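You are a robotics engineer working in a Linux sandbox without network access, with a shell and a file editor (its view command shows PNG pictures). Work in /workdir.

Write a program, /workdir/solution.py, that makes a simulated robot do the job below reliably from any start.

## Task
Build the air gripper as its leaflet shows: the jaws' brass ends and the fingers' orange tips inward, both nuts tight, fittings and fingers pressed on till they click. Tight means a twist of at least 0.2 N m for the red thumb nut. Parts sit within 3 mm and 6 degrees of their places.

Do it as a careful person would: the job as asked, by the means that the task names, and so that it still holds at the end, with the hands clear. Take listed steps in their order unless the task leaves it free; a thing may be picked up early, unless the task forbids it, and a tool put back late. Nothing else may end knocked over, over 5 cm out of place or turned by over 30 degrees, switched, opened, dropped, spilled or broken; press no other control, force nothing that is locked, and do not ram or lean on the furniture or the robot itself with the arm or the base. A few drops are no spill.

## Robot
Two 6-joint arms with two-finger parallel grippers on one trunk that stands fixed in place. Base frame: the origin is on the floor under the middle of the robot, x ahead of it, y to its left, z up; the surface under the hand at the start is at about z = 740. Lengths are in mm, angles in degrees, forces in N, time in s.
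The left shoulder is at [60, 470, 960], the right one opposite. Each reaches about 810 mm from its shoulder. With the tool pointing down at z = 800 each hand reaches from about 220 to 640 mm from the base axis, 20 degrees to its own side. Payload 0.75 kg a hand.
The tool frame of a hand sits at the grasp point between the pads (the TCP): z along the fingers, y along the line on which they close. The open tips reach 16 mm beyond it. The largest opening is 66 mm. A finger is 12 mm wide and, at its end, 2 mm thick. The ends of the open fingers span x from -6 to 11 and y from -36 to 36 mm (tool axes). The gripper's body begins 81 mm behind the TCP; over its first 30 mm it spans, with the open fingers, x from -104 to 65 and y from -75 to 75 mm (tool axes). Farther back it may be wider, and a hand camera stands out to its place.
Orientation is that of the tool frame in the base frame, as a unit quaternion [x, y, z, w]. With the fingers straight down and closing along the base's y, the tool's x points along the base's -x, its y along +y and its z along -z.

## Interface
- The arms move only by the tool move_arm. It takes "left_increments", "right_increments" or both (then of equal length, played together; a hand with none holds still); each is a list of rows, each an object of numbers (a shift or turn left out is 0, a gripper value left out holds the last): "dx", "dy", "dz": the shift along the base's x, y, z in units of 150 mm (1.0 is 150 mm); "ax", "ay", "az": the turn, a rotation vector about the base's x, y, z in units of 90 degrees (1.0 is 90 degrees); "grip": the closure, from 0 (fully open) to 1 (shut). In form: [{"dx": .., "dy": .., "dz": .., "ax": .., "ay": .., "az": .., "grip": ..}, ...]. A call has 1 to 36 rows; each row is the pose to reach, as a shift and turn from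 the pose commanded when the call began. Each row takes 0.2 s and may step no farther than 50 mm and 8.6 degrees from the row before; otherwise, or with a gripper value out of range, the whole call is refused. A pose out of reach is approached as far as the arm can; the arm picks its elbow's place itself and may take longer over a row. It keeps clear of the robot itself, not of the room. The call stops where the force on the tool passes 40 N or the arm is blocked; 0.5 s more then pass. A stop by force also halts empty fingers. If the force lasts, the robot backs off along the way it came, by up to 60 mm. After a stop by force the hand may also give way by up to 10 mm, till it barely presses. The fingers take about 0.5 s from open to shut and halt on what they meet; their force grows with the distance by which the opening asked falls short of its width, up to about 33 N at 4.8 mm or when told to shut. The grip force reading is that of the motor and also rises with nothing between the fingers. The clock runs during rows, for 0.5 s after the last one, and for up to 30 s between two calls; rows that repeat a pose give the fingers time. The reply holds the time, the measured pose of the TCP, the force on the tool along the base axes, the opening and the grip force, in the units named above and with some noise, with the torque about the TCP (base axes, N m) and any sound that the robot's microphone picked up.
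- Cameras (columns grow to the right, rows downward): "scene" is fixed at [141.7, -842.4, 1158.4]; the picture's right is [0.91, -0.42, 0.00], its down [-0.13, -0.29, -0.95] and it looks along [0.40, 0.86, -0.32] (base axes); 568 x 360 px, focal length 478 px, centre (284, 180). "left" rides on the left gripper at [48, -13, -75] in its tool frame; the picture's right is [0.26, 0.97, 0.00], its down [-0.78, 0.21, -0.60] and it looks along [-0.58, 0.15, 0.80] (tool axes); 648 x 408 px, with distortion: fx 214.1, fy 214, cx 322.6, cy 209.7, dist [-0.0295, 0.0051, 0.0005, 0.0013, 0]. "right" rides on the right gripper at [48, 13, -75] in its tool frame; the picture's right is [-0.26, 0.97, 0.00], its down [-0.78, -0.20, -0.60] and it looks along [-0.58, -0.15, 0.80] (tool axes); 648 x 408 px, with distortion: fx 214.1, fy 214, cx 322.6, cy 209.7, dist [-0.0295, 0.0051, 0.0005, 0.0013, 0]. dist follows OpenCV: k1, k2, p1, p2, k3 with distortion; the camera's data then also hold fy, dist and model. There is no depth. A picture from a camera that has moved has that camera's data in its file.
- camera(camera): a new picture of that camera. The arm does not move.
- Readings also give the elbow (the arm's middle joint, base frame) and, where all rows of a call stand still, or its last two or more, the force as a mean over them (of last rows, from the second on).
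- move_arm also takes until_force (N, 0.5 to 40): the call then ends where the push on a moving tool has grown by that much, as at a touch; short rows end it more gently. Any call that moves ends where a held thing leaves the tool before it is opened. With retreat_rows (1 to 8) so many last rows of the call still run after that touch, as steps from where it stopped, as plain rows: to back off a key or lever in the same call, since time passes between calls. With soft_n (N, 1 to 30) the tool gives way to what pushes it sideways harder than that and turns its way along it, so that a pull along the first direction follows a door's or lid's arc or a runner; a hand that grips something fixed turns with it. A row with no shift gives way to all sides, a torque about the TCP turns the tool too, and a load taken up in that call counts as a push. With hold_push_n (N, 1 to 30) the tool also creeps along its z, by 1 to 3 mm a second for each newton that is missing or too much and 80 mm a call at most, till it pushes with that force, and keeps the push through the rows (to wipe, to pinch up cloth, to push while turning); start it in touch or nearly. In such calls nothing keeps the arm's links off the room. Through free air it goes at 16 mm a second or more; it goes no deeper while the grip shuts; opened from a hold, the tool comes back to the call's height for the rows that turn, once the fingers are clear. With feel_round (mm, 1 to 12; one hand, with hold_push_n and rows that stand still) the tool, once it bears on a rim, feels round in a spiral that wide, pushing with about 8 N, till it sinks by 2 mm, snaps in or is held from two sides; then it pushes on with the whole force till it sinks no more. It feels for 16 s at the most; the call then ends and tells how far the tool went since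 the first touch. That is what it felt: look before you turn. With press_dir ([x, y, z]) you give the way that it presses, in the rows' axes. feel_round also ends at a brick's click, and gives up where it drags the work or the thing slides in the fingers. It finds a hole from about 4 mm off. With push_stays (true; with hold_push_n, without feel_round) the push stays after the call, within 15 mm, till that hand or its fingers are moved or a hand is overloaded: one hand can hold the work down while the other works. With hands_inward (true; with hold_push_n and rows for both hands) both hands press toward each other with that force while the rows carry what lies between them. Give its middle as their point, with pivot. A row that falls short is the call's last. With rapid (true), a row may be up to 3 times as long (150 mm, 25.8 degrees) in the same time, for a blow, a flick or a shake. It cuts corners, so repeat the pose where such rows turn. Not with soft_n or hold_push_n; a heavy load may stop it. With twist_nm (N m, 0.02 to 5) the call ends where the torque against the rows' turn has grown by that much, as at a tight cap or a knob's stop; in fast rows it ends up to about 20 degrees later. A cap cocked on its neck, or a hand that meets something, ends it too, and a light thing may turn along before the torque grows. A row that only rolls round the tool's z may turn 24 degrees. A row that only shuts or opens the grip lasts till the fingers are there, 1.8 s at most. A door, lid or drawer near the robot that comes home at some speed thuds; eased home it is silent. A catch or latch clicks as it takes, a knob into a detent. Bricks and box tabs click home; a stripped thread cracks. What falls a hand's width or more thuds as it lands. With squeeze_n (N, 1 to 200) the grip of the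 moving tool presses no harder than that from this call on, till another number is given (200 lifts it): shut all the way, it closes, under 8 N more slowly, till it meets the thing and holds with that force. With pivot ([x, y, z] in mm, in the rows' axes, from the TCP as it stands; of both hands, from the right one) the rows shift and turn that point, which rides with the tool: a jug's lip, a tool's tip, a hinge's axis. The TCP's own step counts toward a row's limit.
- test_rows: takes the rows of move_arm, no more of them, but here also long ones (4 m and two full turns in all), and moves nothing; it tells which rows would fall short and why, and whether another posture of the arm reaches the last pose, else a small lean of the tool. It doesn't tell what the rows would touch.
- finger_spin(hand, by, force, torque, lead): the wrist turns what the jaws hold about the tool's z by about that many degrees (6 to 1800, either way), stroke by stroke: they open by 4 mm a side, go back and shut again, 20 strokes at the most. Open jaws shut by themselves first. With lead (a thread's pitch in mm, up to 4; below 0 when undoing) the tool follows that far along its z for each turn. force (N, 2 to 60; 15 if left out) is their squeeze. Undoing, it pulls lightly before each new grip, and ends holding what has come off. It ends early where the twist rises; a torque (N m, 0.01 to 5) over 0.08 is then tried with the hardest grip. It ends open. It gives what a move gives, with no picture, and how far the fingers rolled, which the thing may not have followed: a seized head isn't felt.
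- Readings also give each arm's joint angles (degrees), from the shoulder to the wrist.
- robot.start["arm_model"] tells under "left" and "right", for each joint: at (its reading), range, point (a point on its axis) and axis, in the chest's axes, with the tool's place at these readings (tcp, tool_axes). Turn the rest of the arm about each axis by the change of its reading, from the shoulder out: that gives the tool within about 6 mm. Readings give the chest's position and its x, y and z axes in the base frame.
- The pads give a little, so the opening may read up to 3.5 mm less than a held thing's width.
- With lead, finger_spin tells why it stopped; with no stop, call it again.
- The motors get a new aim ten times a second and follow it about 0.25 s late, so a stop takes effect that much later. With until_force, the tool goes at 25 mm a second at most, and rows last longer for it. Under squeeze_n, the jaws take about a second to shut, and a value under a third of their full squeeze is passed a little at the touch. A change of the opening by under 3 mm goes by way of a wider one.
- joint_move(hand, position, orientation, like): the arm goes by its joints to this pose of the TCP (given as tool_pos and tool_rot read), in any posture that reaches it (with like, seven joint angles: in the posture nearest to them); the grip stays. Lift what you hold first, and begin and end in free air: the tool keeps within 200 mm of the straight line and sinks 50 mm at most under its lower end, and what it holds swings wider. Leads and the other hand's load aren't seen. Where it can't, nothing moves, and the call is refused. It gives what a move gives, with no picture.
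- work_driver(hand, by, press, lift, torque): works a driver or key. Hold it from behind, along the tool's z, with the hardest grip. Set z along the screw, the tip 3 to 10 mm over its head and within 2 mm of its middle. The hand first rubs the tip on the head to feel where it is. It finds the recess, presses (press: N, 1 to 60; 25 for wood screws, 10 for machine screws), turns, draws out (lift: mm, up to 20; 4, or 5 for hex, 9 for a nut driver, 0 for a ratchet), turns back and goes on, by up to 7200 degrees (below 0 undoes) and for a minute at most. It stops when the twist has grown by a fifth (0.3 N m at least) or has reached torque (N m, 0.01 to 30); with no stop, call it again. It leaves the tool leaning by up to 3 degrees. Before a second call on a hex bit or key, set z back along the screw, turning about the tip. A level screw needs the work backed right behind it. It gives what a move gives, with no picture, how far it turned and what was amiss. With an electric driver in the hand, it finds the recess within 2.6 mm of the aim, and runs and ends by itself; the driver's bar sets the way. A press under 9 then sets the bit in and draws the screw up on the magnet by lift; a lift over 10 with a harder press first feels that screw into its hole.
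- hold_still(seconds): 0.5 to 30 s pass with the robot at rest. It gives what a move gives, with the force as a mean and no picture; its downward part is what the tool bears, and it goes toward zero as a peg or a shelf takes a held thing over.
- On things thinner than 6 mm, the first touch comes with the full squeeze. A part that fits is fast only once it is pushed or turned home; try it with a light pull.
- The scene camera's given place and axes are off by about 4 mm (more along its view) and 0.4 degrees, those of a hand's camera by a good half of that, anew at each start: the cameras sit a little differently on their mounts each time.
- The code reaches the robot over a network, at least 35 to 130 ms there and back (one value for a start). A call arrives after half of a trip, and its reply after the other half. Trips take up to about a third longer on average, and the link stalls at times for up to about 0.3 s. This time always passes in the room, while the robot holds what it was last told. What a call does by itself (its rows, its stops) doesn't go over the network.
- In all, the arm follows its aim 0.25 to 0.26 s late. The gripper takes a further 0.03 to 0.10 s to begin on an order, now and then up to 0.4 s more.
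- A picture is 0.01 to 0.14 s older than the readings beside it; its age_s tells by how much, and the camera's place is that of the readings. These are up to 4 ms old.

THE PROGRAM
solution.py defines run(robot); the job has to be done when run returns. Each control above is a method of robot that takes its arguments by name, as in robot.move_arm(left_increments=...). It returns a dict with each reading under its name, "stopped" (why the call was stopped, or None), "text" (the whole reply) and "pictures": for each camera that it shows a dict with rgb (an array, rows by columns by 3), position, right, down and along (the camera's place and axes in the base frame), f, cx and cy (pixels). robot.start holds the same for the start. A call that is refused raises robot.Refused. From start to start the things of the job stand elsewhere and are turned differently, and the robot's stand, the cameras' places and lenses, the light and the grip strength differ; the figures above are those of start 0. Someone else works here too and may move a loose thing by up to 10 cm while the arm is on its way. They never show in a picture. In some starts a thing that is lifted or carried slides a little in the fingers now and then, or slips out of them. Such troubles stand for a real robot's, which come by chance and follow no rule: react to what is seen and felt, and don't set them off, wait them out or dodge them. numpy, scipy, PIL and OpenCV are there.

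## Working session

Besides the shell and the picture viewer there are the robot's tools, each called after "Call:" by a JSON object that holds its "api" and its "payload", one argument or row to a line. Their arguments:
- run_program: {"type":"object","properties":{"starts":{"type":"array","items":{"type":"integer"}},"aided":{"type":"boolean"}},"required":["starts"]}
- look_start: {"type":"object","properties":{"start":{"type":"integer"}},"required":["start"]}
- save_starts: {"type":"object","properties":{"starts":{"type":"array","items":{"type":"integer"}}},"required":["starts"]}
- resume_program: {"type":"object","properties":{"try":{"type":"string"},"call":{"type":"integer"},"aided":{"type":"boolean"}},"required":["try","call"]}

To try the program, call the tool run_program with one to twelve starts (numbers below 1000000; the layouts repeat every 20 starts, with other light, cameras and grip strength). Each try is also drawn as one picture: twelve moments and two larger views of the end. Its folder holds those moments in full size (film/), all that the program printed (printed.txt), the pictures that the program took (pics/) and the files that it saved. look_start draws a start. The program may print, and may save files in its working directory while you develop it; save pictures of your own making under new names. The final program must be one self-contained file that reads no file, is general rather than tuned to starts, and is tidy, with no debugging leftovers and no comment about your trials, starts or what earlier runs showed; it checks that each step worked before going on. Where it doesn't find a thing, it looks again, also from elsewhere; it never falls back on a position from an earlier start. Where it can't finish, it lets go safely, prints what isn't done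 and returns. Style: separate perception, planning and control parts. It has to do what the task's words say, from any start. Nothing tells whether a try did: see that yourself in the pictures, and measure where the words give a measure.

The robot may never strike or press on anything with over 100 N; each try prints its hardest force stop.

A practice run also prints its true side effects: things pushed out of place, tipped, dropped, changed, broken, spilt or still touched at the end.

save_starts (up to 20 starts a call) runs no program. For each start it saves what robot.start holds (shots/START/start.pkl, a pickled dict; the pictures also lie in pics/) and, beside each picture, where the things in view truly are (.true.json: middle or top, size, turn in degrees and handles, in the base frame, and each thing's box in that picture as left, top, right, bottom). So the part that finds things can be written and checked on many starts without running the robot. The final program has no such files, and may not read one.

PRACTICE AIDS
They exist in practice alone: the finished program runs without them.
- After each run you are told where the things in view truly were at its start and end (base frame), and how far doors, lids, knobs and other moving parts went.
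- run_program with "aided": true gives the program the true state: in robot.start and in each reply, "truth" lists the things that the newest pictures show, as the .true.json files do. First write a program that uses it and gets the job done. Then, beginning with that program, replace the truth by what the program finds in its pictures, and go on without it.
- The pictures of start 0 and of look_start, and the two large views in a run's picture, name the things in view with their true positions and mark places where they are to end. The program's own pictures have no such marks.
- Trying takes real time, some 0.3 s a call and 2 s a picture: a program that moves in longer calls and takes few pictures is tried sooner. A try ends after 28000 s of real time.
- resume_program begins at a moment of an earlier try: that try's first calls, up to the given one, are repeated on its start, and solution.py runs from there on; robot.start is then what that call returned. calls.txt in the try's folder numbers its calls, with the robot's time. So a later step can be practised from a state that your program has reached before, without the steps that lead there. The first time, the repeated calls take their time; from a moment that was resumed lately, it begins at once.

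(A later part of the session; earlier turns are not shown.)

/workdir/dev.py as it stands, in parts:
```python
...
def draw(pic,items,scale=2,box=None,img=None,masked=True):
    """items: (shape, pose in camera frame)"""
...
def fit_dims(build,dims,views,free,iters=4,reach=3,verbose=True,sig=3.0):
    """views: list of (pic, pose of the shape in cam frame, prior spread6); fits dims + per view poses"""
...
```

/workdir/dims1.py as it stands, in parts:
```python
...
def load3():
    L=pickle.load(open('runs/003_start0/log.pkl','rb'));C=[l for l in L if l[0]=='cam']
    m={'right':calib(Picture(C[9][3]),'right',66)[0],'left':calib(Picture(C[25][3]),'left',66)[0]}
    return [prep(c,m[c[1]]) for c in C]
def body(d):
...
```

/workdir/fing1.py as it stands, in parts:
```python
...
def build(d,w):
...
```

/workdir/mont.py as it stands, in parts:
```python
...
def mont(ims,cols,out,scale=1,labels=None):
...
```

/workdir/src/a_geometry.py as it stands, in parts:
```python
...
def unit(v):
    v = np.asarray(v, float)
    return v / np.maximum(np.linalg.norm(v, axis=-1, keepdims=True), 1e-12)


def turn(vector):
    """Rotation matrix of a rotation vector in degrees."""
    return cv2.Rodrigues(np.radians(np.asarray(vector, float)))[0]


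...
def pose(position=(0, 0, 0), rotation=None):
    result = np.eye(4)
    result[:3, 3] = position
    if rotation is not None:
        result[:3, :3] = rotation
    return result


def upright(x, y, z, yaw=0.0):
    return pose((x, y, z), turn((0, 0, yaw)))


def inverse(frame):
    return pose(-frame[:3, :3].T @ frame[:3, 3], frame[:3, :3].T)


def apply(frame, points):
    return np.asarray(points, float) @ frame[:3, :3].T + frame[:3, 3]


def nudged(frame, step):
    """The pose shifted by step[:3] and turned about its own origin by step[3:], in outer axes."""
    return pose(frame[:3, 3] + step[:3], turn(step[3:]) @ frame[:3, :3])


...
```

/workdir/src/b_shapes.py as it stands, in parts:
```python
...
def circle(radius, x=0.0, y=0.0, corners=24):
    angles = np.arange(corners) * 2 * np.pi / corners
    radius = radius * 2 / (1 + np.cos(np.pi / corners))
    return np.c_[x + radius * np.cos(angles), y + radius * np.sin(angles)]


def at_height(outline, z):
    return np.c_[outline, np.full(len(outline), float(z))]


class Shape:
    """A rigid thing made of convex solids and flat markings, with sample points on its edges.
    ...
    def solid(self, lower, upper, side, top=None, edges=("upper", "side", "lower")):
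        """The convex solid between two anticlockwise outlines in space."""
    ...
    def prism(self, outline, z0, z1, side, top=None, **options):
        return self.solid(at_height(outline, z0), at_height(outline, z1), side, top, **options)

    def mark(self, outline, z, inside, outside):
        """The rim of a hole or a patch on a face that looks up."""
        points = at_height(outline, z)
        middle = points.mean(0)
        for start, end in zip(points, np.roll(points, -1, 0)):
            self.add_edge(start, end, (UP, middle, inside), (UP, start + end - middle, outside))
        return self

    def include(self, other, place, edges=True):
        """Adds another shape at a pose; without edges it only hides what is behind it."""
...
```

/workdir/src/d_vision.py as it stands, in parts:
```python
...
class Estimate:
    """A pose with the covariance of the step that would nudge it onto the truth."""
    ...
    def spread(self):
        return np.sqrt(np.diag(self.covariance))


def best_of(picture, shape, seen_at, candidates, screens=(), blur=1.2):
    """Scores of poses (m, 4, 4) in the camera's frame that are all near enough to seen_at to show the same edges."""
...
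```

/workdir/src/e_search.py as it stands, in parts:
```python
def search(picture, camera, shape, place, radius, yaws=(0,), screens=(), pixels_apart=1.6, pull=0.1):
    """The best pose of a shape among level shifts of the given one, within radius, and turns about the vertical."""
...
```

View /workdir/v/a.png

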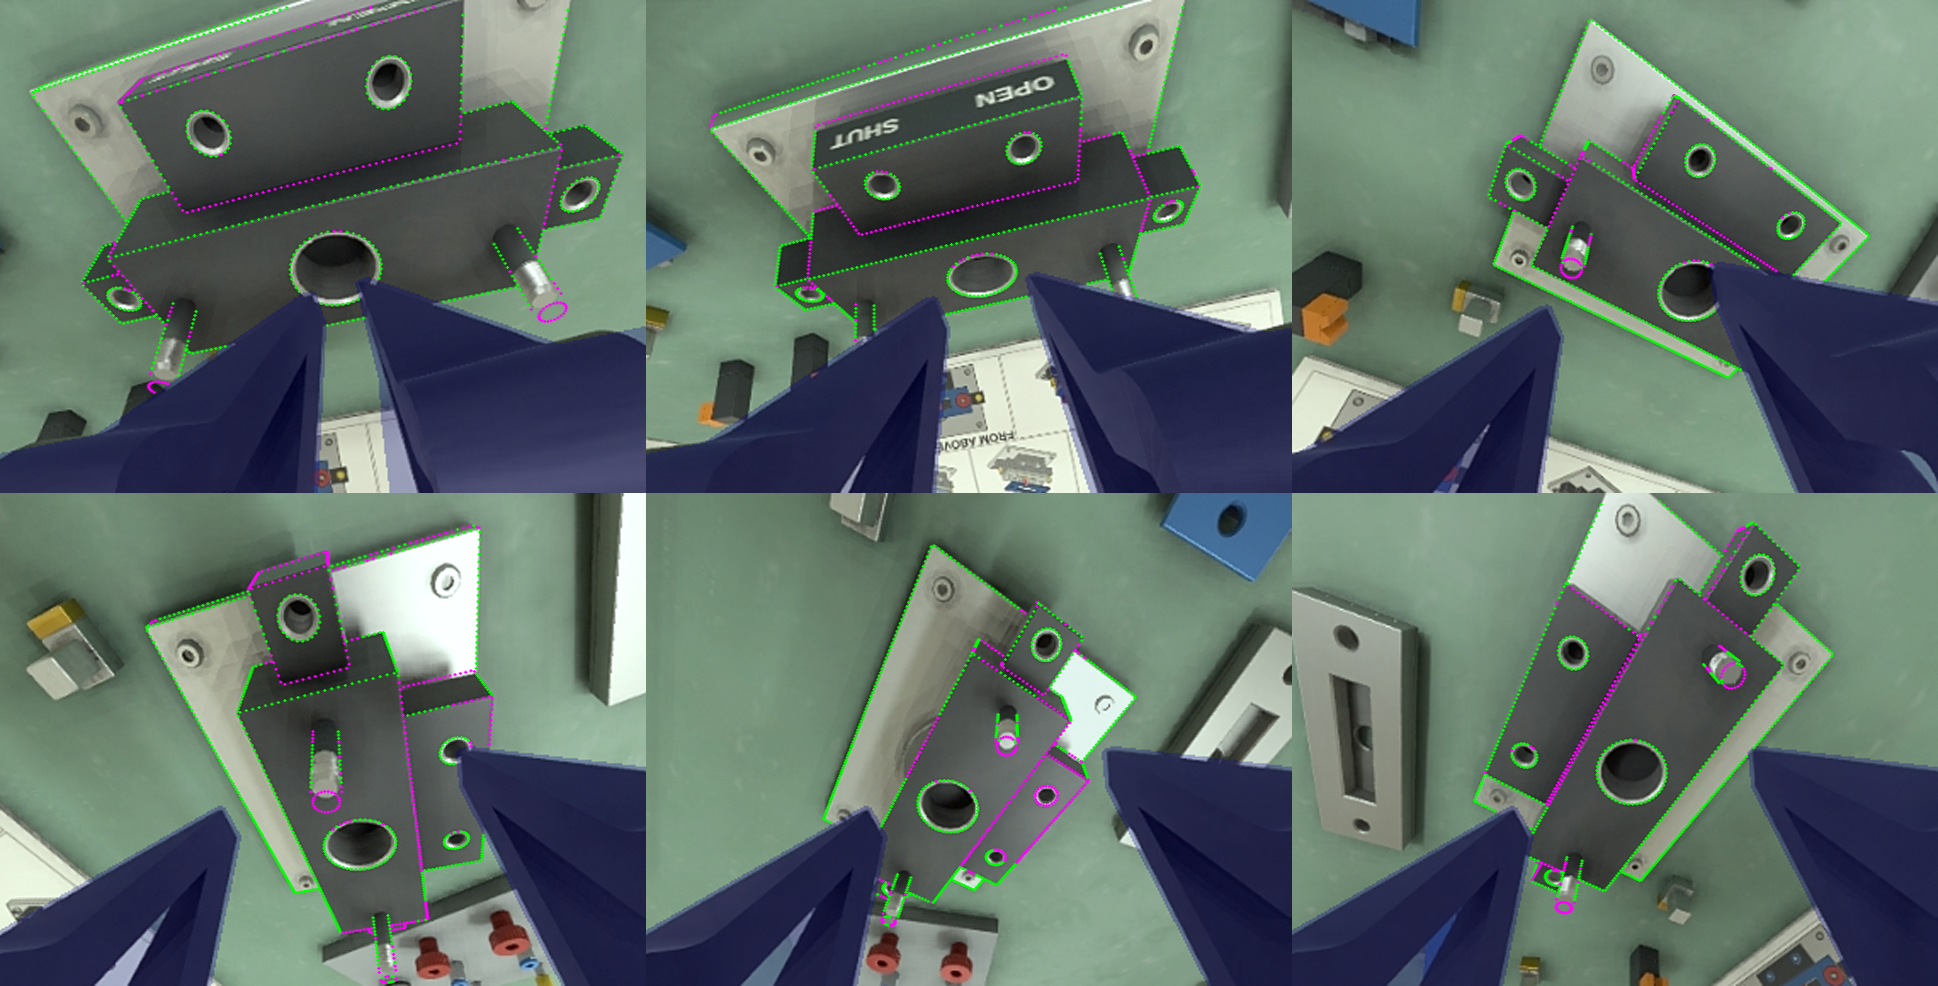

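```bash
cd /workdir; cat > dims2.py <<'EOF'
from dims1 import *
P=load3()
d,Ts=pickle.load(open('dims_body.pkl','rb'))
V,E=pickle.load(open('ba0.pkl','rb'))
d.update(t1=84,tz=86,f0=20,m0=20,e0=20,tr2=3)
d,Ts=fit_dims(body,d,[(P[v],T,np.array([5,5,5,3,3,3.])) for v,T in zip(V,Ts)],[k for k in d if k not in ('ty','t1')],iters=5,reach=4)
BODY=body(d)
R=rectangle
def guide(d):
    S=Shape().prism(R(-d['x'],d['x'],-66,66),0,d['z'],'steel','grey')
    S.mark(R(-d['px'],d['px'],-d['py'],d['py']),d['z'],'steel','grey')
    for s in (1,-1): S.mark(circle(d['r'],0,s*d['hy']),d['z'],'dim','grey')
    return S
def cover(d):
    S=Shape().prism(R(-d['x'],d['x'],-66,66),0,d['z'],'blue')
    S.mark(R(-d['px'],d['px'],-d['py'],d['py']),d['z'],'any','blue')
    for s in (1,-1): S.mark(circle(d['r'],0,s*d['hy']),d['z'],'any','blue')
    return S
def board(d):
    return Shape().prism(R(-d['x'],d['x'],-80,80),0,d['z'],'steel','grey')
dg=dict(x=24,z=16,px=8.5,py=33,r=5,hy=54);dc=dict(x=24,z=5,px=8,py=32,r=5,hy=54);db=dict(x=90,z=16)
WG,WC,WB,WBODY=upright(401,-202,740,12),upright(494,-328,752,9),upright(479,100,740,23),upright(526.5,-119.8,740,-.2)
scene=[(BODY,WBODY),(guide(dg),WG),(cover(dc),WC),(board(db),WB)]
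ALL=Shape()
for s,w in scene: ALL.include(s,w)
cams={}
for i in list(range(23))+list(range(25,33)):
    pic=P[i];c0=pic.cam;g=np.arange(-5,5.1,.5)
    cand=np.array([inverse(nudged(c0,np.r_[0,0,0,c0[:3,:3]@[a,b,c]])) for a in g for b in g for c in (-3,-1.5,0,1.5,3)])
    sc=best_of(pic,ALL,inverse(c0),cand,blur=2.5)
    r=fit(pic,Estimate(c0,[6,6,6,3,3,3]),[Estimate(w,[.3,.3,.01,.01,.01,.3],s) for s,w in scene],start=[inverse(cand[sc.argmax()])]+[w for s,w in scene],reaches=(12,8,5,3,2,1.5))
    cams[i]=r[0].pose;print(i,gap(r[0].pose@inverse(pic.mount),pic.tool),np.array([x.support for x in r[1:]]),r[0].spread())
pickle.dump(cams,open('cams3.pkl','wb'))
sp=np.array([3,3,3,2,2,2.])
dg,Tg=fit_dims(guide,dg,[(P[i],inverse(cams[i])@WG,sp) for i in (0,5,7,9,10,11,12)],list(dg),iters=6,reach=4)
dc,Tc=fit_dims(cover,dc,[(P[i],inverse(cams[i])@WC,sp) for i in (0,1,2,13,14,15,16,17,18)],list(dc),iters=6,reach=4)
db,Tb=fit_dims(board,db,[(P[i],inverse(cams[i])@WB,sp/3) for i in (0,1,2,25,26,27,28)],list(db),iters=6,reach=4)
mont([draw(P[12],[(guide(dg),Tg[6])],1.7,130),draw(P[10],[(guide(dg),Tg[4])],1.7,130),draw(P[13],[(cover(dc),Tc[3])],1.7,130),draw(P[26],[(board(db),Tb[4])],1.36,162)],4,'v/a.png')
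EOF
python3 dims2.py
```

```text
{'bx': '59.61±0.06', 'by': '84.70±0.08', 'bz': '8.40±0.15', 'mx': '23.83±0.03', 'my': '65.86±0.05', 'm0': '20.56±0.24', 'mz': '56.33±0.17', 'fx': '55.55±0.05', 'fy': '43.89±0.05', 'f0': '21.00±0.21', 'fz': '40.49±0.18', 'ex': '10.87±0.04', 'ey': '91.75±0.08', 'e0': '21.07±0.23', 'ez': '44.40±0.16', 'pr': '5.85±0.03', 'px': '43.05±0.05', 'py': '25.06±0.04', 'sr': '5.81±0.03', 'sy': '82.05±0.07', 'tr': '3.86±0.03', 'tr2': '3.01±0.04', 'tz': '86.07±0.20', 'br': '14.92±0.03'} [0.58 0.58 0.56 0.66 0.55 0.53 0.61 0.65]
0 [-1.63  5.03 -0.24  1.39 -1.15  1.55] [0.51 0.65 0.51 0.52] [0.5  0.32 0.23 0.06 0.12 0.06]
1 [-0.9   5.23 -0.69  1.14 -1.03  1.33] [0.51 0.58 0.51 0.51] [0.37 0.3  0.14 0.05 0.1  0.06]
2 [-1.42  5.96 -0.35  1.02 -0.99  1.65] [0.53 0.66 0.43 0.52] [0.29 0.35 0.11 0.06 0.08 0.07]
3 [-4.67  8.23 -0.13  0.64 -1.    2.01] [0.49 0.67 0.41 0.45] [0.36 0.37 0.25 0.04 0.12 0.08]
4 [-1.    4.2  -2.08  1.16 -1.59  1.52] [0.64 0.   0.59 0.61] [0.39 0.41 0.19 0.09 0.1  0.08]
5 [-0.4   3.23 -1.28  1.03 -1.97  1.11] [0.5  0.51 0.   0.56] [0.38 0.29 0.17 0.05 0.07 0.1 ]
6 [-0.44  4.03 -1.28  0.98 -1.52  1.42] [0.45 0.6  0.52 0.59] [0.39 0.39 0.25 0.08 0.09 0.08]
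7 [-2.05  4.03 -2.52  1.2  -1.14  1.44] [0.56 0.61 0.   0.  ] [0.44 0.35 0.18 0.08 0.09 0.13]
8 [-1.39  5.12 -2.1   1.25 -1.46  1.3 ] [0.62 0.61 0.45 0.36] [0.36 0.29 0.14 0.06 0.06 0.09]
9 [-0.85  5.64  0.03  1.18 -1.28  1.29] [0.49 0.72 0.43 0.  ] [0.4  0.37 0.27 0.06 0.11 0.1 ]
10 [-0.79  5.08  0.29  1.06 -0.8   1.37] [0.45 0.57 0.57 0.56] [0.27 0.43 0.2  0.08 0.08 0.1 ]
11 [-6.4   8.05  0.78  1.1   0.32  2.1 ] [0.3  0.45 0.43 0.69] [0.29 0.59 0.27 0.08 0.1  0.15]
12 [-0.14  4.37 -0.66  1.28 -1.13  1.62] [0.45 0.55 0.33 0.53] [0.29 0.25 0.19 0.05 0.08 0.07]
13 [ 0.25  1.84 -0.27  0.33 -1.68  1.38] [0.4  0.6  0.45 0.44] [0.39 0.25 0.19 0.05 0.09 0.07]
14 [-1.05  2.78  0.06  0.4  -2.15  1.53] [0.34 0.67 0.49 0.  ] [0.64 0.63 0.31 0.18 0.27 0.13]
15 [-2.4   6.59  1.96 -0.06 -2.17  1.24] [0.37 0.64 0.52 0.  ] [0.33 0.36 0.34 0.07 0.17 0.12]
16 [-1.54  2.66  1.44 -0.5  -2.07  0.99] [0.43 0.   0.55 0.  ] [0.65 0.55 0.27 0.14 0.2  0.11]
17 [ 0.36  1.16 -2.19  0.25 -0.19  1.52] [0.32 0.   0.53 0.  ] [0.88 0.57 0.3  0.17 0.38 0.22]
18 [ 0.26  1.11 -0.83  0.3  -1.73  1.31] [0.35 0.59 0.52 0.29] [0.41 0.3  0.31 0.06 0.09 0.08]
19 [ 0.38  0.72 -1.14  0.35 -1.65  1.39] [0.42 0.58 0.48 0.42] [0.44 0.3  0.34 0.05 0.09 0.08]
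20 [ 0.  0.  0. -0. -0. -0.] [0. 0. 0. 0.] [6. 6. 6. 3. 3. 3.]
21 [ 0.  0.  0. -0. -0. -0.] [0. 0. 0. 0.] [6. 6. 6. 3. 3. 3.]
22 [-0.47  1.   -2.87  0.99 -1.74  1.2 ] [0.42 0.   0.   0.  ] [1.45 0.94 0.74 0.3  0.24 0.35]
25 [ 3.43  4.22  4.18 -0.9   4.58  3.64] [0.34 0.   0.   0.55] [0.78 0.6  0.38 0.1  0.17 0.1 ]
26 [ 1.56 -1.9   3.48  2.96  3.46  3.97] [0.13 0.54 0.   0.49] [1.25 1.19 0.92 0.28 0.36 0.12]
27 [ 0.22  5.    1.96 -0.86  2.87  4.87] [0.18 0.   0.   0.4 ] [0.78 0.68 1.44 0.15 0.39 0.19]
28 [ 2.57  6.48  1.92 -0.89  3.81  4.63] [0.36 0.   0.18 0.5 ] [0.53 0.39 0.44 0.05 0.17 0.11]
29 [ 7.19  6.69  1.56 -1.52  4.31  4.53] [0.3  0.24 0.   0.38] [0.46 0.72 0.61 0.07 0.19 0.12]
30 [ 2.47  5.91 -4.17 -1.03  1.55  4.84] [0.3  0.07 0.   0.33] [0.47 0.59 0.52 0.08 0.18 0.15]
31 [-3.24  4.28  1.09 -0.35 -0.25  4.32] [0.41 0.   0.   0.41] [0.95 1.68 1.03 0.44 0.37 0.17]
32 [ 5.25  8.34 -0.22 -1.85  3.55  5.02] [0.3  0.   0.   0.35] [0.66 0.53 0.35 0.11 0.16 0.13]
{'x': '23.90±0.03', 'z': '15.54±0.11', 'px': '8.66±0.03', 'py': '34.62±0.06', 'r': '4.78±0.04', 'hy': '53.80±0.06'} [0.72 0.67 0.69 0.78 0.68 0.54 0.7 ]
{'x': '23.93±0.03', 'z': '4.41±0.07', 'px': '7.72±0.02', 'py': '32.13±0.05', 'r': '4.87±0.03', 'hy': '53.54±0.05'} [0.62 0.61 0.58 0.58 0.56 0.64 0.65 0.65 0.63]
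{'x': '90.18±0.14', 'z': '14.88±0.16'} [0.54 0.55 0.58 0.62 0.57 0.41 0.52]
```

View /workdir/v/a.png

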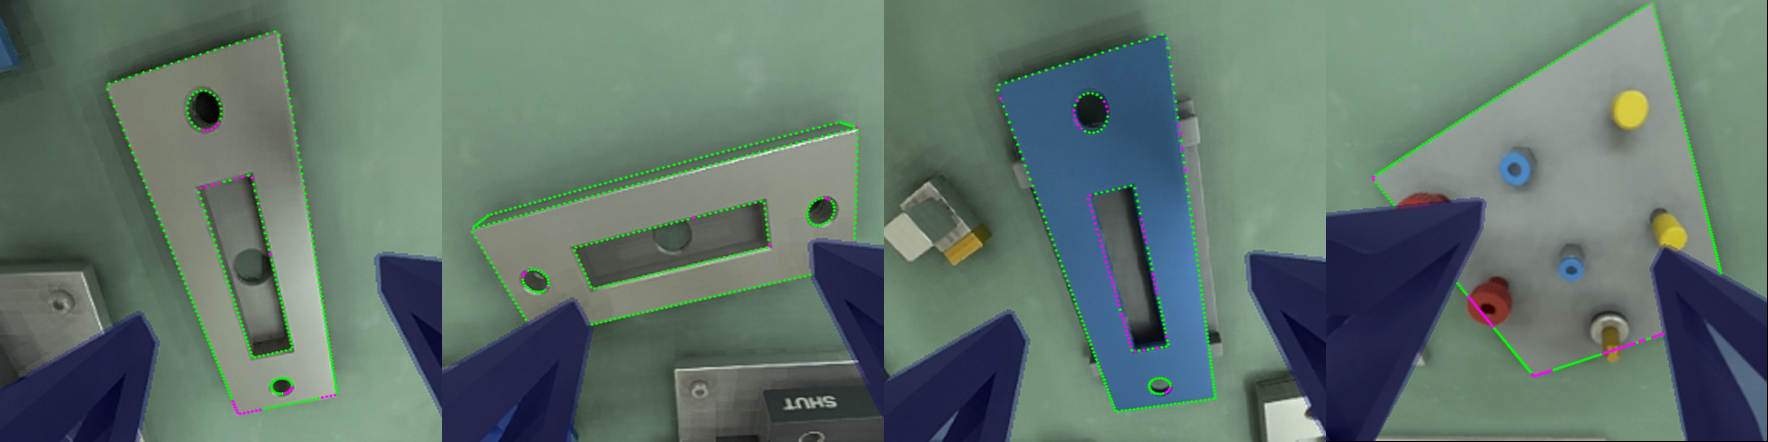

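```bash
cd /workdir; cat > dims3.py <<'EOF'
from dims1 import *
P=load3();cams=pickle.load(open('cams3.pkl','rb'))
d=dict(bx=59.7,by=84.7,bz=8,mx=23.85,my=65.85,m0=20,mz=56,fx=55.7,fy=43.85,f0=20,fz=40,ex=10.85,ey=91.8,e0=20,ez=44,pr=5.85,px=43,py=25,sr=5.85,sy=82,tr=3.9,ty=54,t1=84,tr2=3,tz=86,br=14.9)
BODY=body(d);W=upright(526.5,-119.8,740,-.2)
err=np.array([-1,5,-.5,1.1,-1,1.4])
for i in range(33,len(P)):
    pic=P[i];t=time.time();c0=nudged(pic.tool,err)@pic.mount
    r=fit(pic,Estimate(c0,[3,3,3,1,1,1]),[Estimate(W,[.01]*6,BODY)],reaches=(5,3,2,1.5))
    print(i,pic.tool[:3,3],gap(r[0].pose@inverse(pic.mount),pic.tool),round(r[1].support,2),pic.read['right_ft_force'],round(time.time()-t,2))
R=rectangle
def jaw(d):
    S=Shape().prism(R(-d['w'],d['w'],d['y0'],d['y1']),0,d['z1'],'steel','bright')
    S.prism(R(-d['w2'],d['w2'],d['y1'],d['y2']),0,d['z2'],'gold')
    S.prism(R(-d['px'],d['px'],d['p0'],d['p1']),d['z1'],d['pz'],'steel','bright',edges=('side','upper'))
    return S
def finger(d):
    S=Shape().prism(R(-d['w'],d['w'],d['y0'],d['y1']),0,d['z'],'black')
    S.prism(R(-d['w2'],d['w2'],d['y1'],d['y2']),d['z2'],d['z3'],'orange')
    return S
def lathe(S,r,z0,z1,side,top=None,r1=None,**k): return S.solid(at_height(circle(r),z0),at_height(circle(r1 or r),z1),side,top,**k)
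def nut(d):
    S=Shape();lathe(S,d['r0'],0,d['z0'],'red');lathe(S,d['r1'],d['z0'],d['z1'],'red');S.mark(circle(d['rh']),d['z1'],'any','red');return S
def piston(d):
    S=Shape();lathe(S,d['r0'],0,d['za'],'steel');lathe(S,d['rs'],d['za'],d['zb'],'black');lathe(S,d['r0'],d['zb'],d['z0'],'bright');lathe(S,d['r1'],d['z0'],d['z1'],'gold');lathe(S,d['r1'],d['z1'],d['z2'],'gold',r1=d['r2']);return S
def sensor(d):
    S=Shape();lathe(S,d['r0'],12,d['z0'],'steel',edges=('side',));lathe(S,d['r1'],d['z0'],d['z1'],'gold');return S
def fitting(d):
    S=Shape();lathe(S,d['r0'],11,d['z0'],'steel',edges=('side',));lathe(S,d['r1'],d['z0'],d['z1'],'blue');S.mark(circle(d['rh']),d['z1'],'any','blue');return S
out=[]
def go(name,build,d,insts,free=None,show=2,rad=5,sp=(.6,.6,.6,.3,.3,.3),yaws=(0,)):
    views=[]
    for i,Wp in insts:
        sc,Wq=search(P[i],cams[i],build(d),Wp,rad,yaws,pixels_apart=1.2)
        views.append((P[i],inverse(cams[i])@Wq,np.array(sp)))
    print(name);d,Ts=fit_dims(build,d,views,free or list(d),iters=7,reach=4,sig=1.5)
    for v,T in list(zip(views,Ts))[:show]: out.append(draw(v[0],[(build(d),T)],380/(2*(b:=int(max(30,7000/T[2,3])))),b))
J1,J2=upright(615,-205,740,96+90),upright(562,-351,740,-63+90)
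go('jaw',jaw,dict(w=8,y0=-13,y1=7,z1=10,w2=8,y2=13,z2=10,px=6,p0=-8,p1=2,pz=31),[(13,J2),(5,J1),(17,J2),(18,J2),(16,J2),(4,J1),(14,J2),(2,J2)],show=3)
F1,F2=upright(637,-275,740,-85+90),upright(650,-369,740,85+90)
go('finger',finger,dict(w=9.5,y0=-15,y1=3,z=52,w2=9,y2=15,z2=36,z3=52),[(4,F1),(19,F2),(22,F1),(17,F1),(17,F2),(16,F1),(16,F2),(18,F2),(14,F1),(14,F2)],show=2)
N1,N2=upright(445,26,756),upright(500,49,756)
go('nut',nut,dict(r0=7,z0=17,r1=13,z1=27,rh=4),[(3,N2),(29,N1),(1,N2),(0,N1),(0,N2),(31,N2),(30,N1),(28,N1),(26,N2),(27,N2)],show=2,rad=3)
Pi=upright(534,123,756)
go('piston',piston,dict(r0=13,za=2,zb=5,rs=13.1,z0=8,r1=5,z1=30,z2=35,r2=3),[(0,Pi),(30,Pi),(31,Pi),(32,Pi),(26,Pi),(27,Pi)],show=2,rad=3)
S1,S2=upright(402,127,744),upright(458,150,744)
go('sensor',sensor,dict(r0=4.5,z0=24,r1=6.5,z1=44),[(29,S2),(27,S2),(28,S2),(27,S1),(28,S1),(26,S1),(26,S2),(30,S2)],show=2,rad=3)
A1,A2=upright(424,76,745),upright(479,100,745)
go('fitting',fitting,dict(r0=6.5,z0=28,r1=6,z1=32,rh=2.5),[(29,A1),(30,A1),(30,A2),(31,A2),(0,A2),(28,A1),(27,A2),(26,A1)],show=1,rad=3)
mont(out,4,'v/a.png')
EOF
python3 dims3.py
```

```text
33 [ 486.79 -127.66  856.01] [ 0.72  5.13 -1.05  1.35  0.06  1.43] 0.53 [-11.1, -8.6, -0.6] 0.11
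34 [ 487.61 -126.81  856.63] [ 0.82  5.11 -1.4   1.3   0.04  1.45] 0.54 [-11.3, -9.3, 0.5] 0.1
35 [ 488.64 -126.3   856.85] [ 0.77  5.34 -1.22  1.35 -0.01  1.47] 0.53 [-7.8, -7.1, 1.0] 0.11
36 [ 489.04 -126.11  856.36] [ 0.73  5.41 -1.2   1.34  0.    1.47] 0.54 [-10.5, -9.2, -1.0] 0.11
37 [ 490.27 -126.01  855.88] [ 0.56  5.4  -1.26  1.29 -0.05  1.43] 0.54 [-10.8, -8.6, -0.3] 0.1
38 [ 491.47 -126.04  856.38] [ 0.47  5.46 -1.37  1.29 -0.1   1.46] 0.55 [-10.7, -8.5, -0.7] 0.11
39 [ 491.48 -126.03  856.38] [ 0.57  5.49 -1.37  1.28 -0.1   1.45] 0.55 [-5.0, -3.9, 0.5] 0.11
40 [ 491.57 -126.04  856.39] [ 0.48  5.47 -1.41  1.28 -0.1   1.45] 0.55 [-1.3, -0.8, 1.8] 0.1
41 [ 491.47 -126.14  856.28] [ 0.57  5.56 -1.44  1.27 -0.09  1.45] 0.55 [1.7, 1.3, 0.9] 0.11
42 [ 490.38 -126.77  854.16] [ 0.63  5.27 -1.34  1.31 -0.05  1.43] 0.54 [6.7, 4.9, 1.9] 0.11
43 [ 489.97 -127.29  853.2 ] [ 0.55  5.4  -1.39  1.31 -0.02  1.45] 0.55 [6.9, 5.8, 0.5] 0.11
44 [ 488.3  -128.05  850.75] [ 0.66  5.45 -1.13  1.33  0.01  1.46] 0.52 [9.0, 7.0, -0.6] 0.12
45 [ 488.92 -127.37  852.02] [ 0.59  5.26 -1.36  1.32  0.01  1.44] 0.53 [-7.9, -7.5, -1.3] 0.12
46 [ 488.83 -127.46  852.03] [ 0.66  5.36 -1.34  1.32 -0.01  1.44] 0.53 [7.8, 5.8, -0.1] 0.12
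47 [ 488.63 -127.17  852.03] [ 0.68  5.24 -1.34  1.35  0.04  1.45] 0.54 [2.4, 0.9, -0.8] 0.1
48 [ 488.16 -126.54  852.14] [ 0.52  5.39 -1.28  1.38  0.01  1.46] 0.53 [-4.0, -3.3, -1.6] 0.1
49 [ 487.68 -125.88  852.14] [ 0.68  5.38 -1.2   1.37  0.05  1.44] 0.53 [-4.1, -3.1, -0.4] 0.1
50 [ 487.63 -124.36  853.54] [ 0.61  5.37 -1.47  1.35  0.04  1.43] 0.53 [-8.2, -7.5, -1.3] 0.1
51 [ 487.57 -123.54  854.17] [ 0.56  5.38 -1.35  1.38  0.06  1.46] 0.53 [-9.5, -7.6, -0.7] 0.11
52 [ 487.7  -123.42  854.28] [ 0.58  5.47 -1.25  1.36  0.06  1.45] 0.53 [-5.9, -5.4, 0.4] 0.11
53 [ 487.6  -123.41  854.18] [ 0.69  5.45 -1.21  1.37  0.06  1.44] 0.53 [2.8, 2.3, 1.7] 0.1
54 [ 487.59 -123.52  854.08] [ 0.64  5.47 -1.17  1.38  0.05  1.46] 0.54 [2.9, 2.2, 1.5] 0.11
55 [ 487.37 -123.51  853.56] [ 0.63  5.25 -1.26  1.36  0.04  1.44] 0.53 [6.7, 6.3, 0.9] 0.1
56 [ 486.39 -124.75  851.25] [ 0.57  5.42 -1.07  1.37  0.03  1.44] 0.52 [8.1, 6.9, 0.2] 0.13
57 [ 486.28 -125.68  850.69] [ 0.92  5.45 -1.08  1.39 -0.01  1.45] 0.52 [7.5, 6.4, -0.2] 0.1
58 [ 486.13 -125.82  850.46] [ 0.66  5.26 -1.28  1.33  0.02  1.45] 0.51 [-1.0, -0.6, -0.4] 0.11
59 [ 486.13 -125.93  850.46] [ 0.68  5.32 -1.26  1.35  0.02  1.46] 0.51 [7.3, 6.5, 0.0] 0.13
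60 [ 486.24 -126.21  850.46] [ 0.78  5.31 -1.25  1.32  0.03  1.45] 0.52 [3.8, 3.3, -2.4] 0.13
61 [ 486.34 -126.32  850.57] [ 0.58  5.25 -1.24  1.38 -0.    1.43] 0.52 [7.0, 5.5, -1.5] 0.11
62 [ 486.33 -126.43  850.66] [ 0.65  5.29 -1.3   1.37  0.05  1.44] 0.52 [6.3, 5.4, -2.5] 0.1
63 [ 486.03 -126.74  850.71] [ 0.58  5.26 -1.23  1.37  0.    1.44] 0.51 [5.7, 5.3, -3.0] 0.11
64 [ 485.62 -127.1   850.68] [ 0.48  5.13 -1.06  1.34  0.02  1.44] 0.52 [2.5, 1.6, -3.1] 0.11
65 [ 485.64 -127.17  850.89] [ 0.5   5.17 -1.03  1.34  0.    1.44] 0.52 [4.6, 4.3, -2.4] 0.11
66 [ 485.77 -127.15  851.11] [ 0.44  5.12 -1.02  1.37 -0.01  1.44] 0.52 [0.5, -1.0, -2.0] 0.11
67 [ 485.68 -127.36  851.22] [ 0.68  5.44 -0.99  1.34  0.02  1.44] 0.52 [2.7, 1.2, -1.5] 0.11
68 [ 486.67 -126.69  851.48] [ 0.46  5.4  -1.1   1.33  0.01  1.44] 0.52 [7.3, 5.9, 0.1] 0.09
69 [ 486.87 -126.59  851.24] [ 0.64  5.42 -1.2   1.35  0.11  1.46] 0.51 [8.3, 7.5, 0.3] 0.1
70 [ 486.86 -126.6   851.14] [ 0.51  5.39 -1.08  1.32  0.06  1.45] 0.51 [6.5, 5.6, 0.2] 0.1
71 [ 486.86 -126.71  851.14] [ 0.51  5.34 -1.08  1.37  0.07  1.46] 0.52 [4.4, 3.6, -2.1] 0.1
72 [ 486.86 -126.71  851.24] [ 0.52  5.31 -1.13  1.36  0.07  1.46] 0.51 [-0.5, -0.3, 0.5] 0.11
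jaw
{'w': '7.99±0.06', 'y0': '-12.75±0.23', 'y1': '6.97±0.22', 'z1': '10.67±0.17', 'w2': '7.86±0.08', 'y2': '13.09±0.22', 'z2': '10.63±0.18', 'px': '5.84±0.05', 'p0': '-8.59±0.23', 'p1': '3.02±0.23', 'pz': '30.26±0.16'} [0.68 0.67 0.64 0.43 0.65 0.56 0.51 0.54]
finger
{'w': '9.07±0.04', 'y0': '-14.94±0.20', 'y1': '3.56±0.20', 'z': '51.25±0.12', 'w2': '9.25±0.05', 'y2': '14.76±0.20', 'z2': '36.13±0.16', 'z3': '51.56±0.14'} [0.58 0.55 0.36 0.48 0.65 0.46 0.6  0.53 0.52 0.52]
nut
{'r0': '7.11±0.07', 'z0': '16.01±0.14', 'r1': '12.54±0.03', 'z1': '26.30±0.11', 'rh': '4.28±0.05'} [0.66 0.6  0.65 0.62 0.7  0.43 0.4  0.64 0.53 0.64]
piston
{'r0': '12.68±0.08', 'za': '2.44±0.21', 'zb': '3.70±0.13', 'rs': '14.71±0.11', 'z0': '7.31±0.13', 'r1': '5.88±0.05', 'z1': '26.84±0.16', 'z2': '31.97±0.17', 'r2': '3.43±0.12'} [0.49 0.39 0.24 0.43 0.28 0.41]
sensor
{'r0': '4.45±0.08', 'z0': '24.43±0.37', 'r1': '6.41±0.03', 'z1': '43.17±0.34'} [0.49 0.56 0.61 0.6  0.54 0.41 0.49 0.39]
fitting
{'r0': '7.08±0.09', 'z0': '28.80±0.35', 'r1': '6.93±0.04', 'z1': '31.67±0.34', 'rh': '2.93±0.04'} [0.45 0.4  0.48 0.49 0.58 0.48 0.5  0.52]
```

View /workdir/v/a.png

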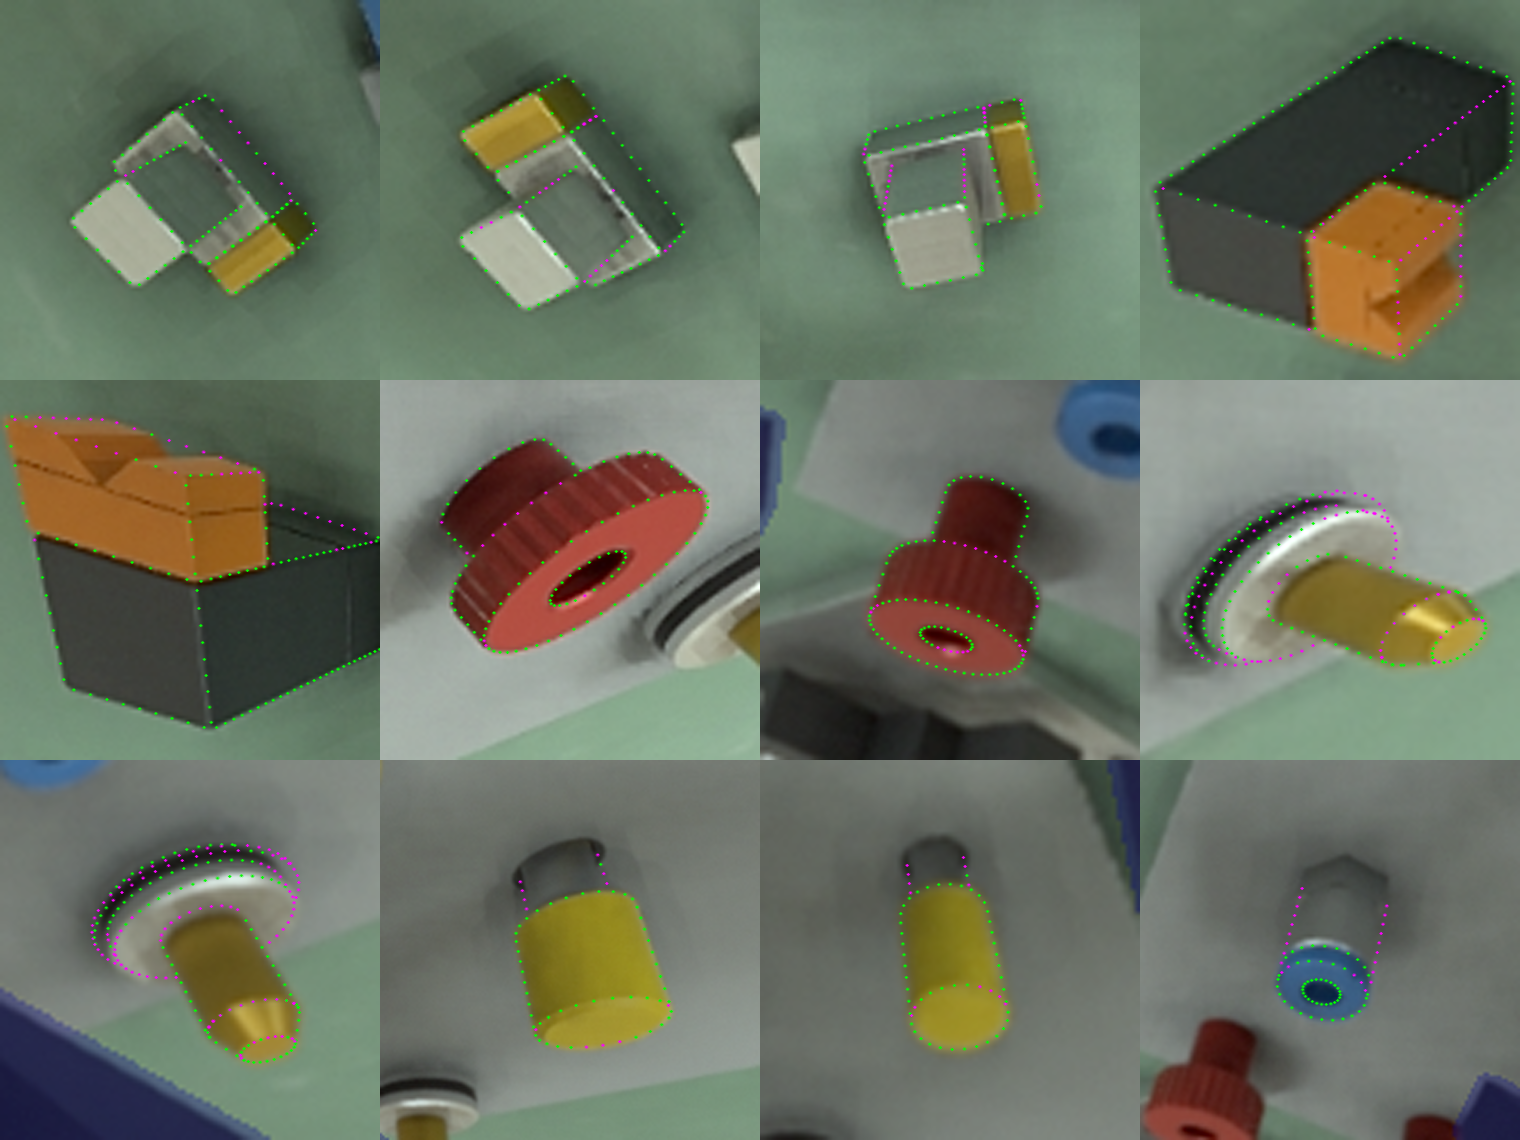

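```bash
cd /workdir
cat > kin1.py <<'EOF'
from dims1 import *
from scipy.optimize import least_squares
st=pickle.load(open('shots/0/start.pkl','rb'))
def fk(m,q):
    T=np.eye(4);axes=[];pts=[]
    for i in (0,1,3,4,5,6):
        a=unit(m['axis'][i]);p=np.array(m['point'][i])+[0,0,960]
        axes.append(T[:3,:3]@a);pts.append(apply(T,p))
        R=turn(a*(q[i]-m['at'][i]));T=T@pose(p-R@p,R)
    T=T@pose(np.array(m['tcp'])+[0,0,960],Rotation.from_matrix(np.array(m['tool_axes']).T).as_matrix())
    J=np.array([np.r_[np.radians(np.cross(a,T[:3,3]-p)),a] for a,p in zip(axes,pts)]).T
    return T,J,pts
P=load3();cams=pickle.load(open('cams3.pkl','rb'))
for h,idx in (('right',[i for i in range(23) if i not in(20,21)]),('left',[25,27,28,29,30,32])):
    m=st['arm_model'][h];A=[];b=[]
    for i in idx:
        pic=P[i];T,J,pts=fk(m,pic.read[h+'_joint angles']);e=gap(cams[i]@inverse(pic.mount),pic.tool)
        if i%4==0: print(i,'model-read',gap(T,pic.tool),pic.read[h+'_joint angles'],round(np.linalg.norm(pts[4]-pts[1]),1))
        A.append(np.c_[J,np.eye(6)[:,:3]]);b.append(e)
    A=np.array(A);b=np.array(b);w=np.array([1,1,1,3,3,3])
    AA=np.r_[(A*w[:,None]).reshape(-1,9),np.diag([.3]*6+[.3]*3)];bb=np.r_[(b*w).ravel(),np.zeros(9)]
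    x=np.linalg.lstsq(AA,bb,rcond=None)[0];print(h,x)
    for i,a,e in zip(idx,A,b): print(i,e-a@x,'dq',np.linalg.solve(a[:,:6],e-a[:,6:]@x[6:]))
EOF
python3 kin1.py
```

```text
0 model-read [ 0.17  0.11  0.29  0.04 -0.05 -0.02] [40.5, 40.5, 0.0, 59.2, 0.2, 80.5, 40.5] 553.6
4 model-read [-0.16  0.33  0.36  0.06 -0.02 -0.  ] [33.5, 46.4, 0.0, 53.8, 1.5, 79.6, -11.2] 564.6
8 model-read [ 0.25 -0.24 -0.14  0.    0.05 -0.04] [39.5, 52.9, 0.0, 44.4, -0.3, 84.5, 129.5] 580.7
12 model-read [ 0.    0.24 -0.2   0.08 -0.06  0.  ] [36.5, 28.6, 0.0, 100.6, 1.7, 51.9, -66.3] 430.8
16 model-read [-0.12 -0.    0.01  0.05 -0.03 -0.09] [12.7, 35.2, 0.0, 79.9, 0.8, 64.2, -14.5] 500.3
right [-0.14  0.79 -0.52  0.04 -1.97 -1.55 -8.17  0.98  3.58]
0 [-0.57 -0.44  0.93  0.25  0.12  0.16] dq [-0.24  0.52 -0.2   0.31 -2.09 -1.85]
1 [ 0.33  0.44  0.81  0.06  0.29 -0.06] dq [-0.21  1.08 -1.22  0.26 -1.37 -1.6 ]
2 [ 0.5   0.58 -0.01  0.2   0.17 -0.05] dq [-0.22  0.95 -0.86  0.36 -1.83 -1.71]
3 [-0.44  0.75 -0.38  0.01 -0.51 -0.09] dq [ 0.11  0.81 -0.26 -0.9  -2.23 -0.46]
4 [-0.18 -0.11 -0.7   0.18 -0.15  0.18] dq [-0.17  0.56  0.06  0.11 -2.54 -1.78]
5 [ 0.06 -0.18 -0.26  0.22 -0.21  0.08] dq [-0.2   0.6  -0.07  0.18 -2.48 -1.81]
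6 [ 0.23 -0.11  0.06  0.04 -0.05  0.08] dq [-0.17  0.77 -0.5   0.05 -2.04 -1.65]
7 [-0.42 -0.37 -0.43  0.08  0.14  0.03] dq [-0.2   0.47  0.2   0.19 -2.31 -1.62]
8 [ 0.11  0.29 -0.26  0.11 -0.21 -0.12] dq [-0.11  0.62 -0.15 -0.01 -2.4  -1.39]
9 [-0.26  0.12  0.14  0.1   0.09 -0.04] dq [-0.17  0.76 -0.5   0.19 -1.96 -1.6 ]
10 [ 0.08 -0.04  0.53  0.02  0.6   0.05] dq [-0.33  0.99 -1.    0.5  -1.2  -2.05]
11 [-0.16 -0.01  0.07  0.11  0.4   0.08] dq [-0.33  0.75 -0.63  1.61 -2.03 -3.23]
12 [ 0.72 -0.68 -0.31  0.23  0.25  0.29] dq [-0.43  0.9  -0.63  0.45 -1.88 -2.37]
13 [ 0.29 -0.53  0.25 -0.2  -0.06  0.01] dq [-0.13  0.79 -0.57 -0.21 -1.92 -1.39]
14 [-0.86  0.17  0.75 -0.2  -0.58  0.12] dq [ 0.07  0.33  0.18 -0.42 -2.7  -1.17]
15 [-0.65  1.6  -0.37 -0.55 -0.84 -0.44] dq [ 0.66  0.81 -0.11 -5.81 -2.4   5.  ]
16 [-1.68  0.99  2.14 -0.88 -0.39 -0.37] dq [ 0.4   0.23  0.04 -1.02 -2.18 -0.19]
17 [ 0.77 -0.39 -0.96 -0.17  1.47  0.15] dq [-0.27  1.98 -2.61  0.2   0.4  -1.88]
18 [ 0.63 -0.39  0.45 -0.12 -0.04 -0.02] dq [-0.15  0.84 -0.72 -0.1  -1.84 -1.47]
19 [ 0.59 -0.93  0.16 -0.12 -0.01 -0.01] dq [-0.21  0.86 -0.68 -0.09 -1.86 -1.56]
22 [ 0.16 -0.68 -2.27  0.72  0.02 -0.09] dq [-0.45  0.7   0.13  0.82 -2.71 -1.94]
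28 model-read [ 1.11 -0.33  0.61 -0.   -0.06 -0.13] [46.0, 40.2, 0.0, 79.1, 3.9, 50.5, -16.4] 502.6
32 model-read [ 1.29 -0.25  0.87  0.04 -0.05 -0.08] [36.3, 36.4, 0.0, 94.5, 8.4, 15.4, -11.1] 452.8
left [-1.27  0.58 -0.3   3.05  1.38  2.03  2.97  0.19  5.5 ]
25 [ 2.53  0.24  2.5   0.08  1.32 -0.29] dq [-1.81  1.66 -2.72  3.92  3.73  1.02]
27 [-0.67  0.44 -0.09 -0.29 -0.08 -0.1 ] dq [-1.31  0.31  0.24  3.22  0.85  1.8 ]
28 [-0.17  0.97  0.7  -0.03  0.38 -0.04] dq [-1.45  0.51 -0.33  3.45  1.75  1.62]
29 [ 0.26  0.53  0.55 -0.06  0.39  0.  ] dq [-1.47  0.54 -0.43  3.37  1.92  1.79]
30 [-1.19 -1.1  -3.74 -0.06 -2.03  0.37] dq [-0.52  0.12  1.68  0.68 -1.43  4.28]
32 [-0.49 -1.07  0.58 -0.    0.05  0.23] dq [-1.08  0.55 -0.39  2.2   1.5   3.22]
```

```bash
cd /workdir; cat > chk1.py <<'EOF'
from dims1 import *
P=load3();cams=pickle.load(open('cams3.pkl','rb'))
d=dict(bx=59.7,by=84.7,bz=8,mx=23.85,my=65.85,m0=20,mz=56,fx=55.7,fy=43.85,f0=20,fz=40,ex=10.85,ey=91.8,e0=20,ez=44,pr=5.85,px=43,py=25,sr=5.85,sy=82,tr=3.9,ty=54,t1=84,tr2=3,tz=86,br=14.9)
R=rectangle
def guide(d):
    S=Shape().prism(R(-d['x'],d['x'],-66,66),0,d['z'],'steel','grey')
    S.mark(R(-d['px'],d['px'],-d['py'],d['py']),d['z'],'steel','grey')
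    for s in (1,-1): S.mark(circle(d['r'],0,s*d['hy']),d['z'],'dim','grey')
    return S
def cover(d):
    S=Shape().prism(R(-d['x'],d['x'],-66,66),0,d['z'],'blue')
    S.mark(R(-d['px'],d['px'],-d['py'],d['py']),d['z'],'any','blue')
    for s in (1,-1): S.mark(circle(d['r'],0,s*d['hy']),d['z'],'any','blue')
    return S
def board(d):
    return Shape().prism(R(-d['x'],d['x'],-80,80),0,d['z'],'steel','grey')
dg=dict(x=23.9,z=15.8,px=8.66,py=34.6,r=4.8,hy=54);dc=dict(x=23.9,z=4.8,px=7.7,py=32.1,r=4.85,hy=54);db=dict(x=90,z=16)
WG,WC,WB,W=upright(401,-202,740,12),upright(494,-328,752,9),upright(479,100,740,23),upright(526.5,-119.8,740,-.2)
scene=[(body(d),W),(guide(dg),WG),(cover(dc),WC),(board(db),WB)]
err=np.array([-1,5,-.5,1.1,-1,1.4])
for i in [0,1,2,3,4,5,6,7,8,33,50,70]:
    pic=P[i];c0=nudged(pic.tool,err)@pic.mount
    r=fit(pic,Estimate(c0,[5,5,5,2,2,2]),[Estimate(W,[.01]*6,scene[0][0])],reaches=(8,5,3,2,1.5))
    r2=fit(pic,Estimate(c0,[5,5,5,2,2,2]),[Estimate(w,[.3,.3,.01,.01,.01,.3] if k else [.01]*6,s) for k,(s,w) in enumerate(scene)],reaches=(8,5,3,2,1.5))
    print(i,gap(r[0].pose@inverse(pic.mount),pic.tool),gap(r2[0].pose@inverse(pic.mount),pic.tool),np.array([x.support for x in r2[1:]]),pic.read['right_joint angles'])
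EOF
python3 chk1.py
```

```text
0 [ 1.34  5.55 -0.53  1.35 -0.03  1.34] [-1.85  5.19 -0.33  1.38 -1.21  1.55] [0.49 0.65 0.55 0.52] [40.5, 40.5, 0.0, 59.2, 0.2, 80.5, 40.5]
1 [-0.22  5.13 -2.12  1.19 -1.07  1.3 ] [-0.69  4.93 -0.86  1.21 -1.    1.33] [0.48 0.62 0.53 0.51] [37.9, 48.2, 0.0, 52.6, 0.3, 79.5, 37.9]
2 [-0.92  5.87 -1.04  0.98 -0.77  1.55] [-1.31  5.72 -0.52  1.11 -0.92  1.65] [0.5  0.66 0.46 0.52] [40.2, 45.3, 0.0, 64.1, -10.9, 60.5, 44.3]
3 [-3.28  7.7  -0.87  0.81 -0.71  2.12] [-3.63  8.42 -0.69  0.45 -0.85  1.78] [0.48 0.56 0.47 0.08] [47.4, 33.2, 0.0, 87.5, -33.3, 42.9, 68.4]
4 [-0.45  4.57 -2.49  0.99 -1.67  1.25] [-0.37  4.2  -2.26  1.18 -1.59  1.43] [0.63 0.   0.57 0.55] [33.5, 46.4, 0.0, 53.8, 1.5, 79.6, -11.2]
5 [ 0.15  3.3  -1.79  0.79 -2.15  1.04] [ 0.33  2.88 -1.24  1.04 -1.85  1.16] [0.46 0.53 0.   0.54] [29.5, 45.3, 0.0, 62.7, 10.3, 69.0, -64.0]
6 [-0.64  4.18 -2.46  0.93 -1.98  1.29] [ 0.28  3.82 -1.21  1.   -1.46  1.34] [0.43 0.63 0.54 0.55] [31.9, 45.8, 0.0, 53.1, 1.6, 80.7, -103.2]
7 [-2.12  4.08 -3.17  1.34 -1.57  1.34] [-1.48  4.41 -2.7   1.15 -1.12  1.31] [0.54 0.62 0.   0.  ] [38.0, 61.9, 0.0, 24.1, -0.1, 95.9, 82.3]
8 [-0.78  5.42 -2.58  1.51 -1.6   1.32] [-0.54  5.9  -2.25  1.16 -1.38  1.2 ] [0.58 0.6  0.48 0.14] [39.5, 52.9, 0.0, 44.4, -0.3, 84.5, 129.5]
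33 [ 0.8   5.11 -1.06  1.36  0.11  1.43] [-1.31  5.21  0.13  1.23 -0.87  1.49] [0.46 0.67 0.51 0.5 ] [39.9, 42.6, 0.0, 63.9, -3.4, 70.0, 40.8]
50 [ 0.69  5.35 -1.49  1.36  0.09  1.43] [-1.32  5.55 -0.26  1.22 -0.84  1.51] [0.46 0.66 0.51 0.48] [40.1, 43.7, 0.0, 62.5, -3.5, 70.6, 41.1]
70 [ 0.58  5.36 -1.08  1.34  0.11  1.46] [-1.47  5.5   0.06  1.24 -0.87  1.53] [0.45 0.67 0.5  0.5 ] [40.0, 43.4, 0.0, 63.3, -3.5, 70.2, 41.0]
```

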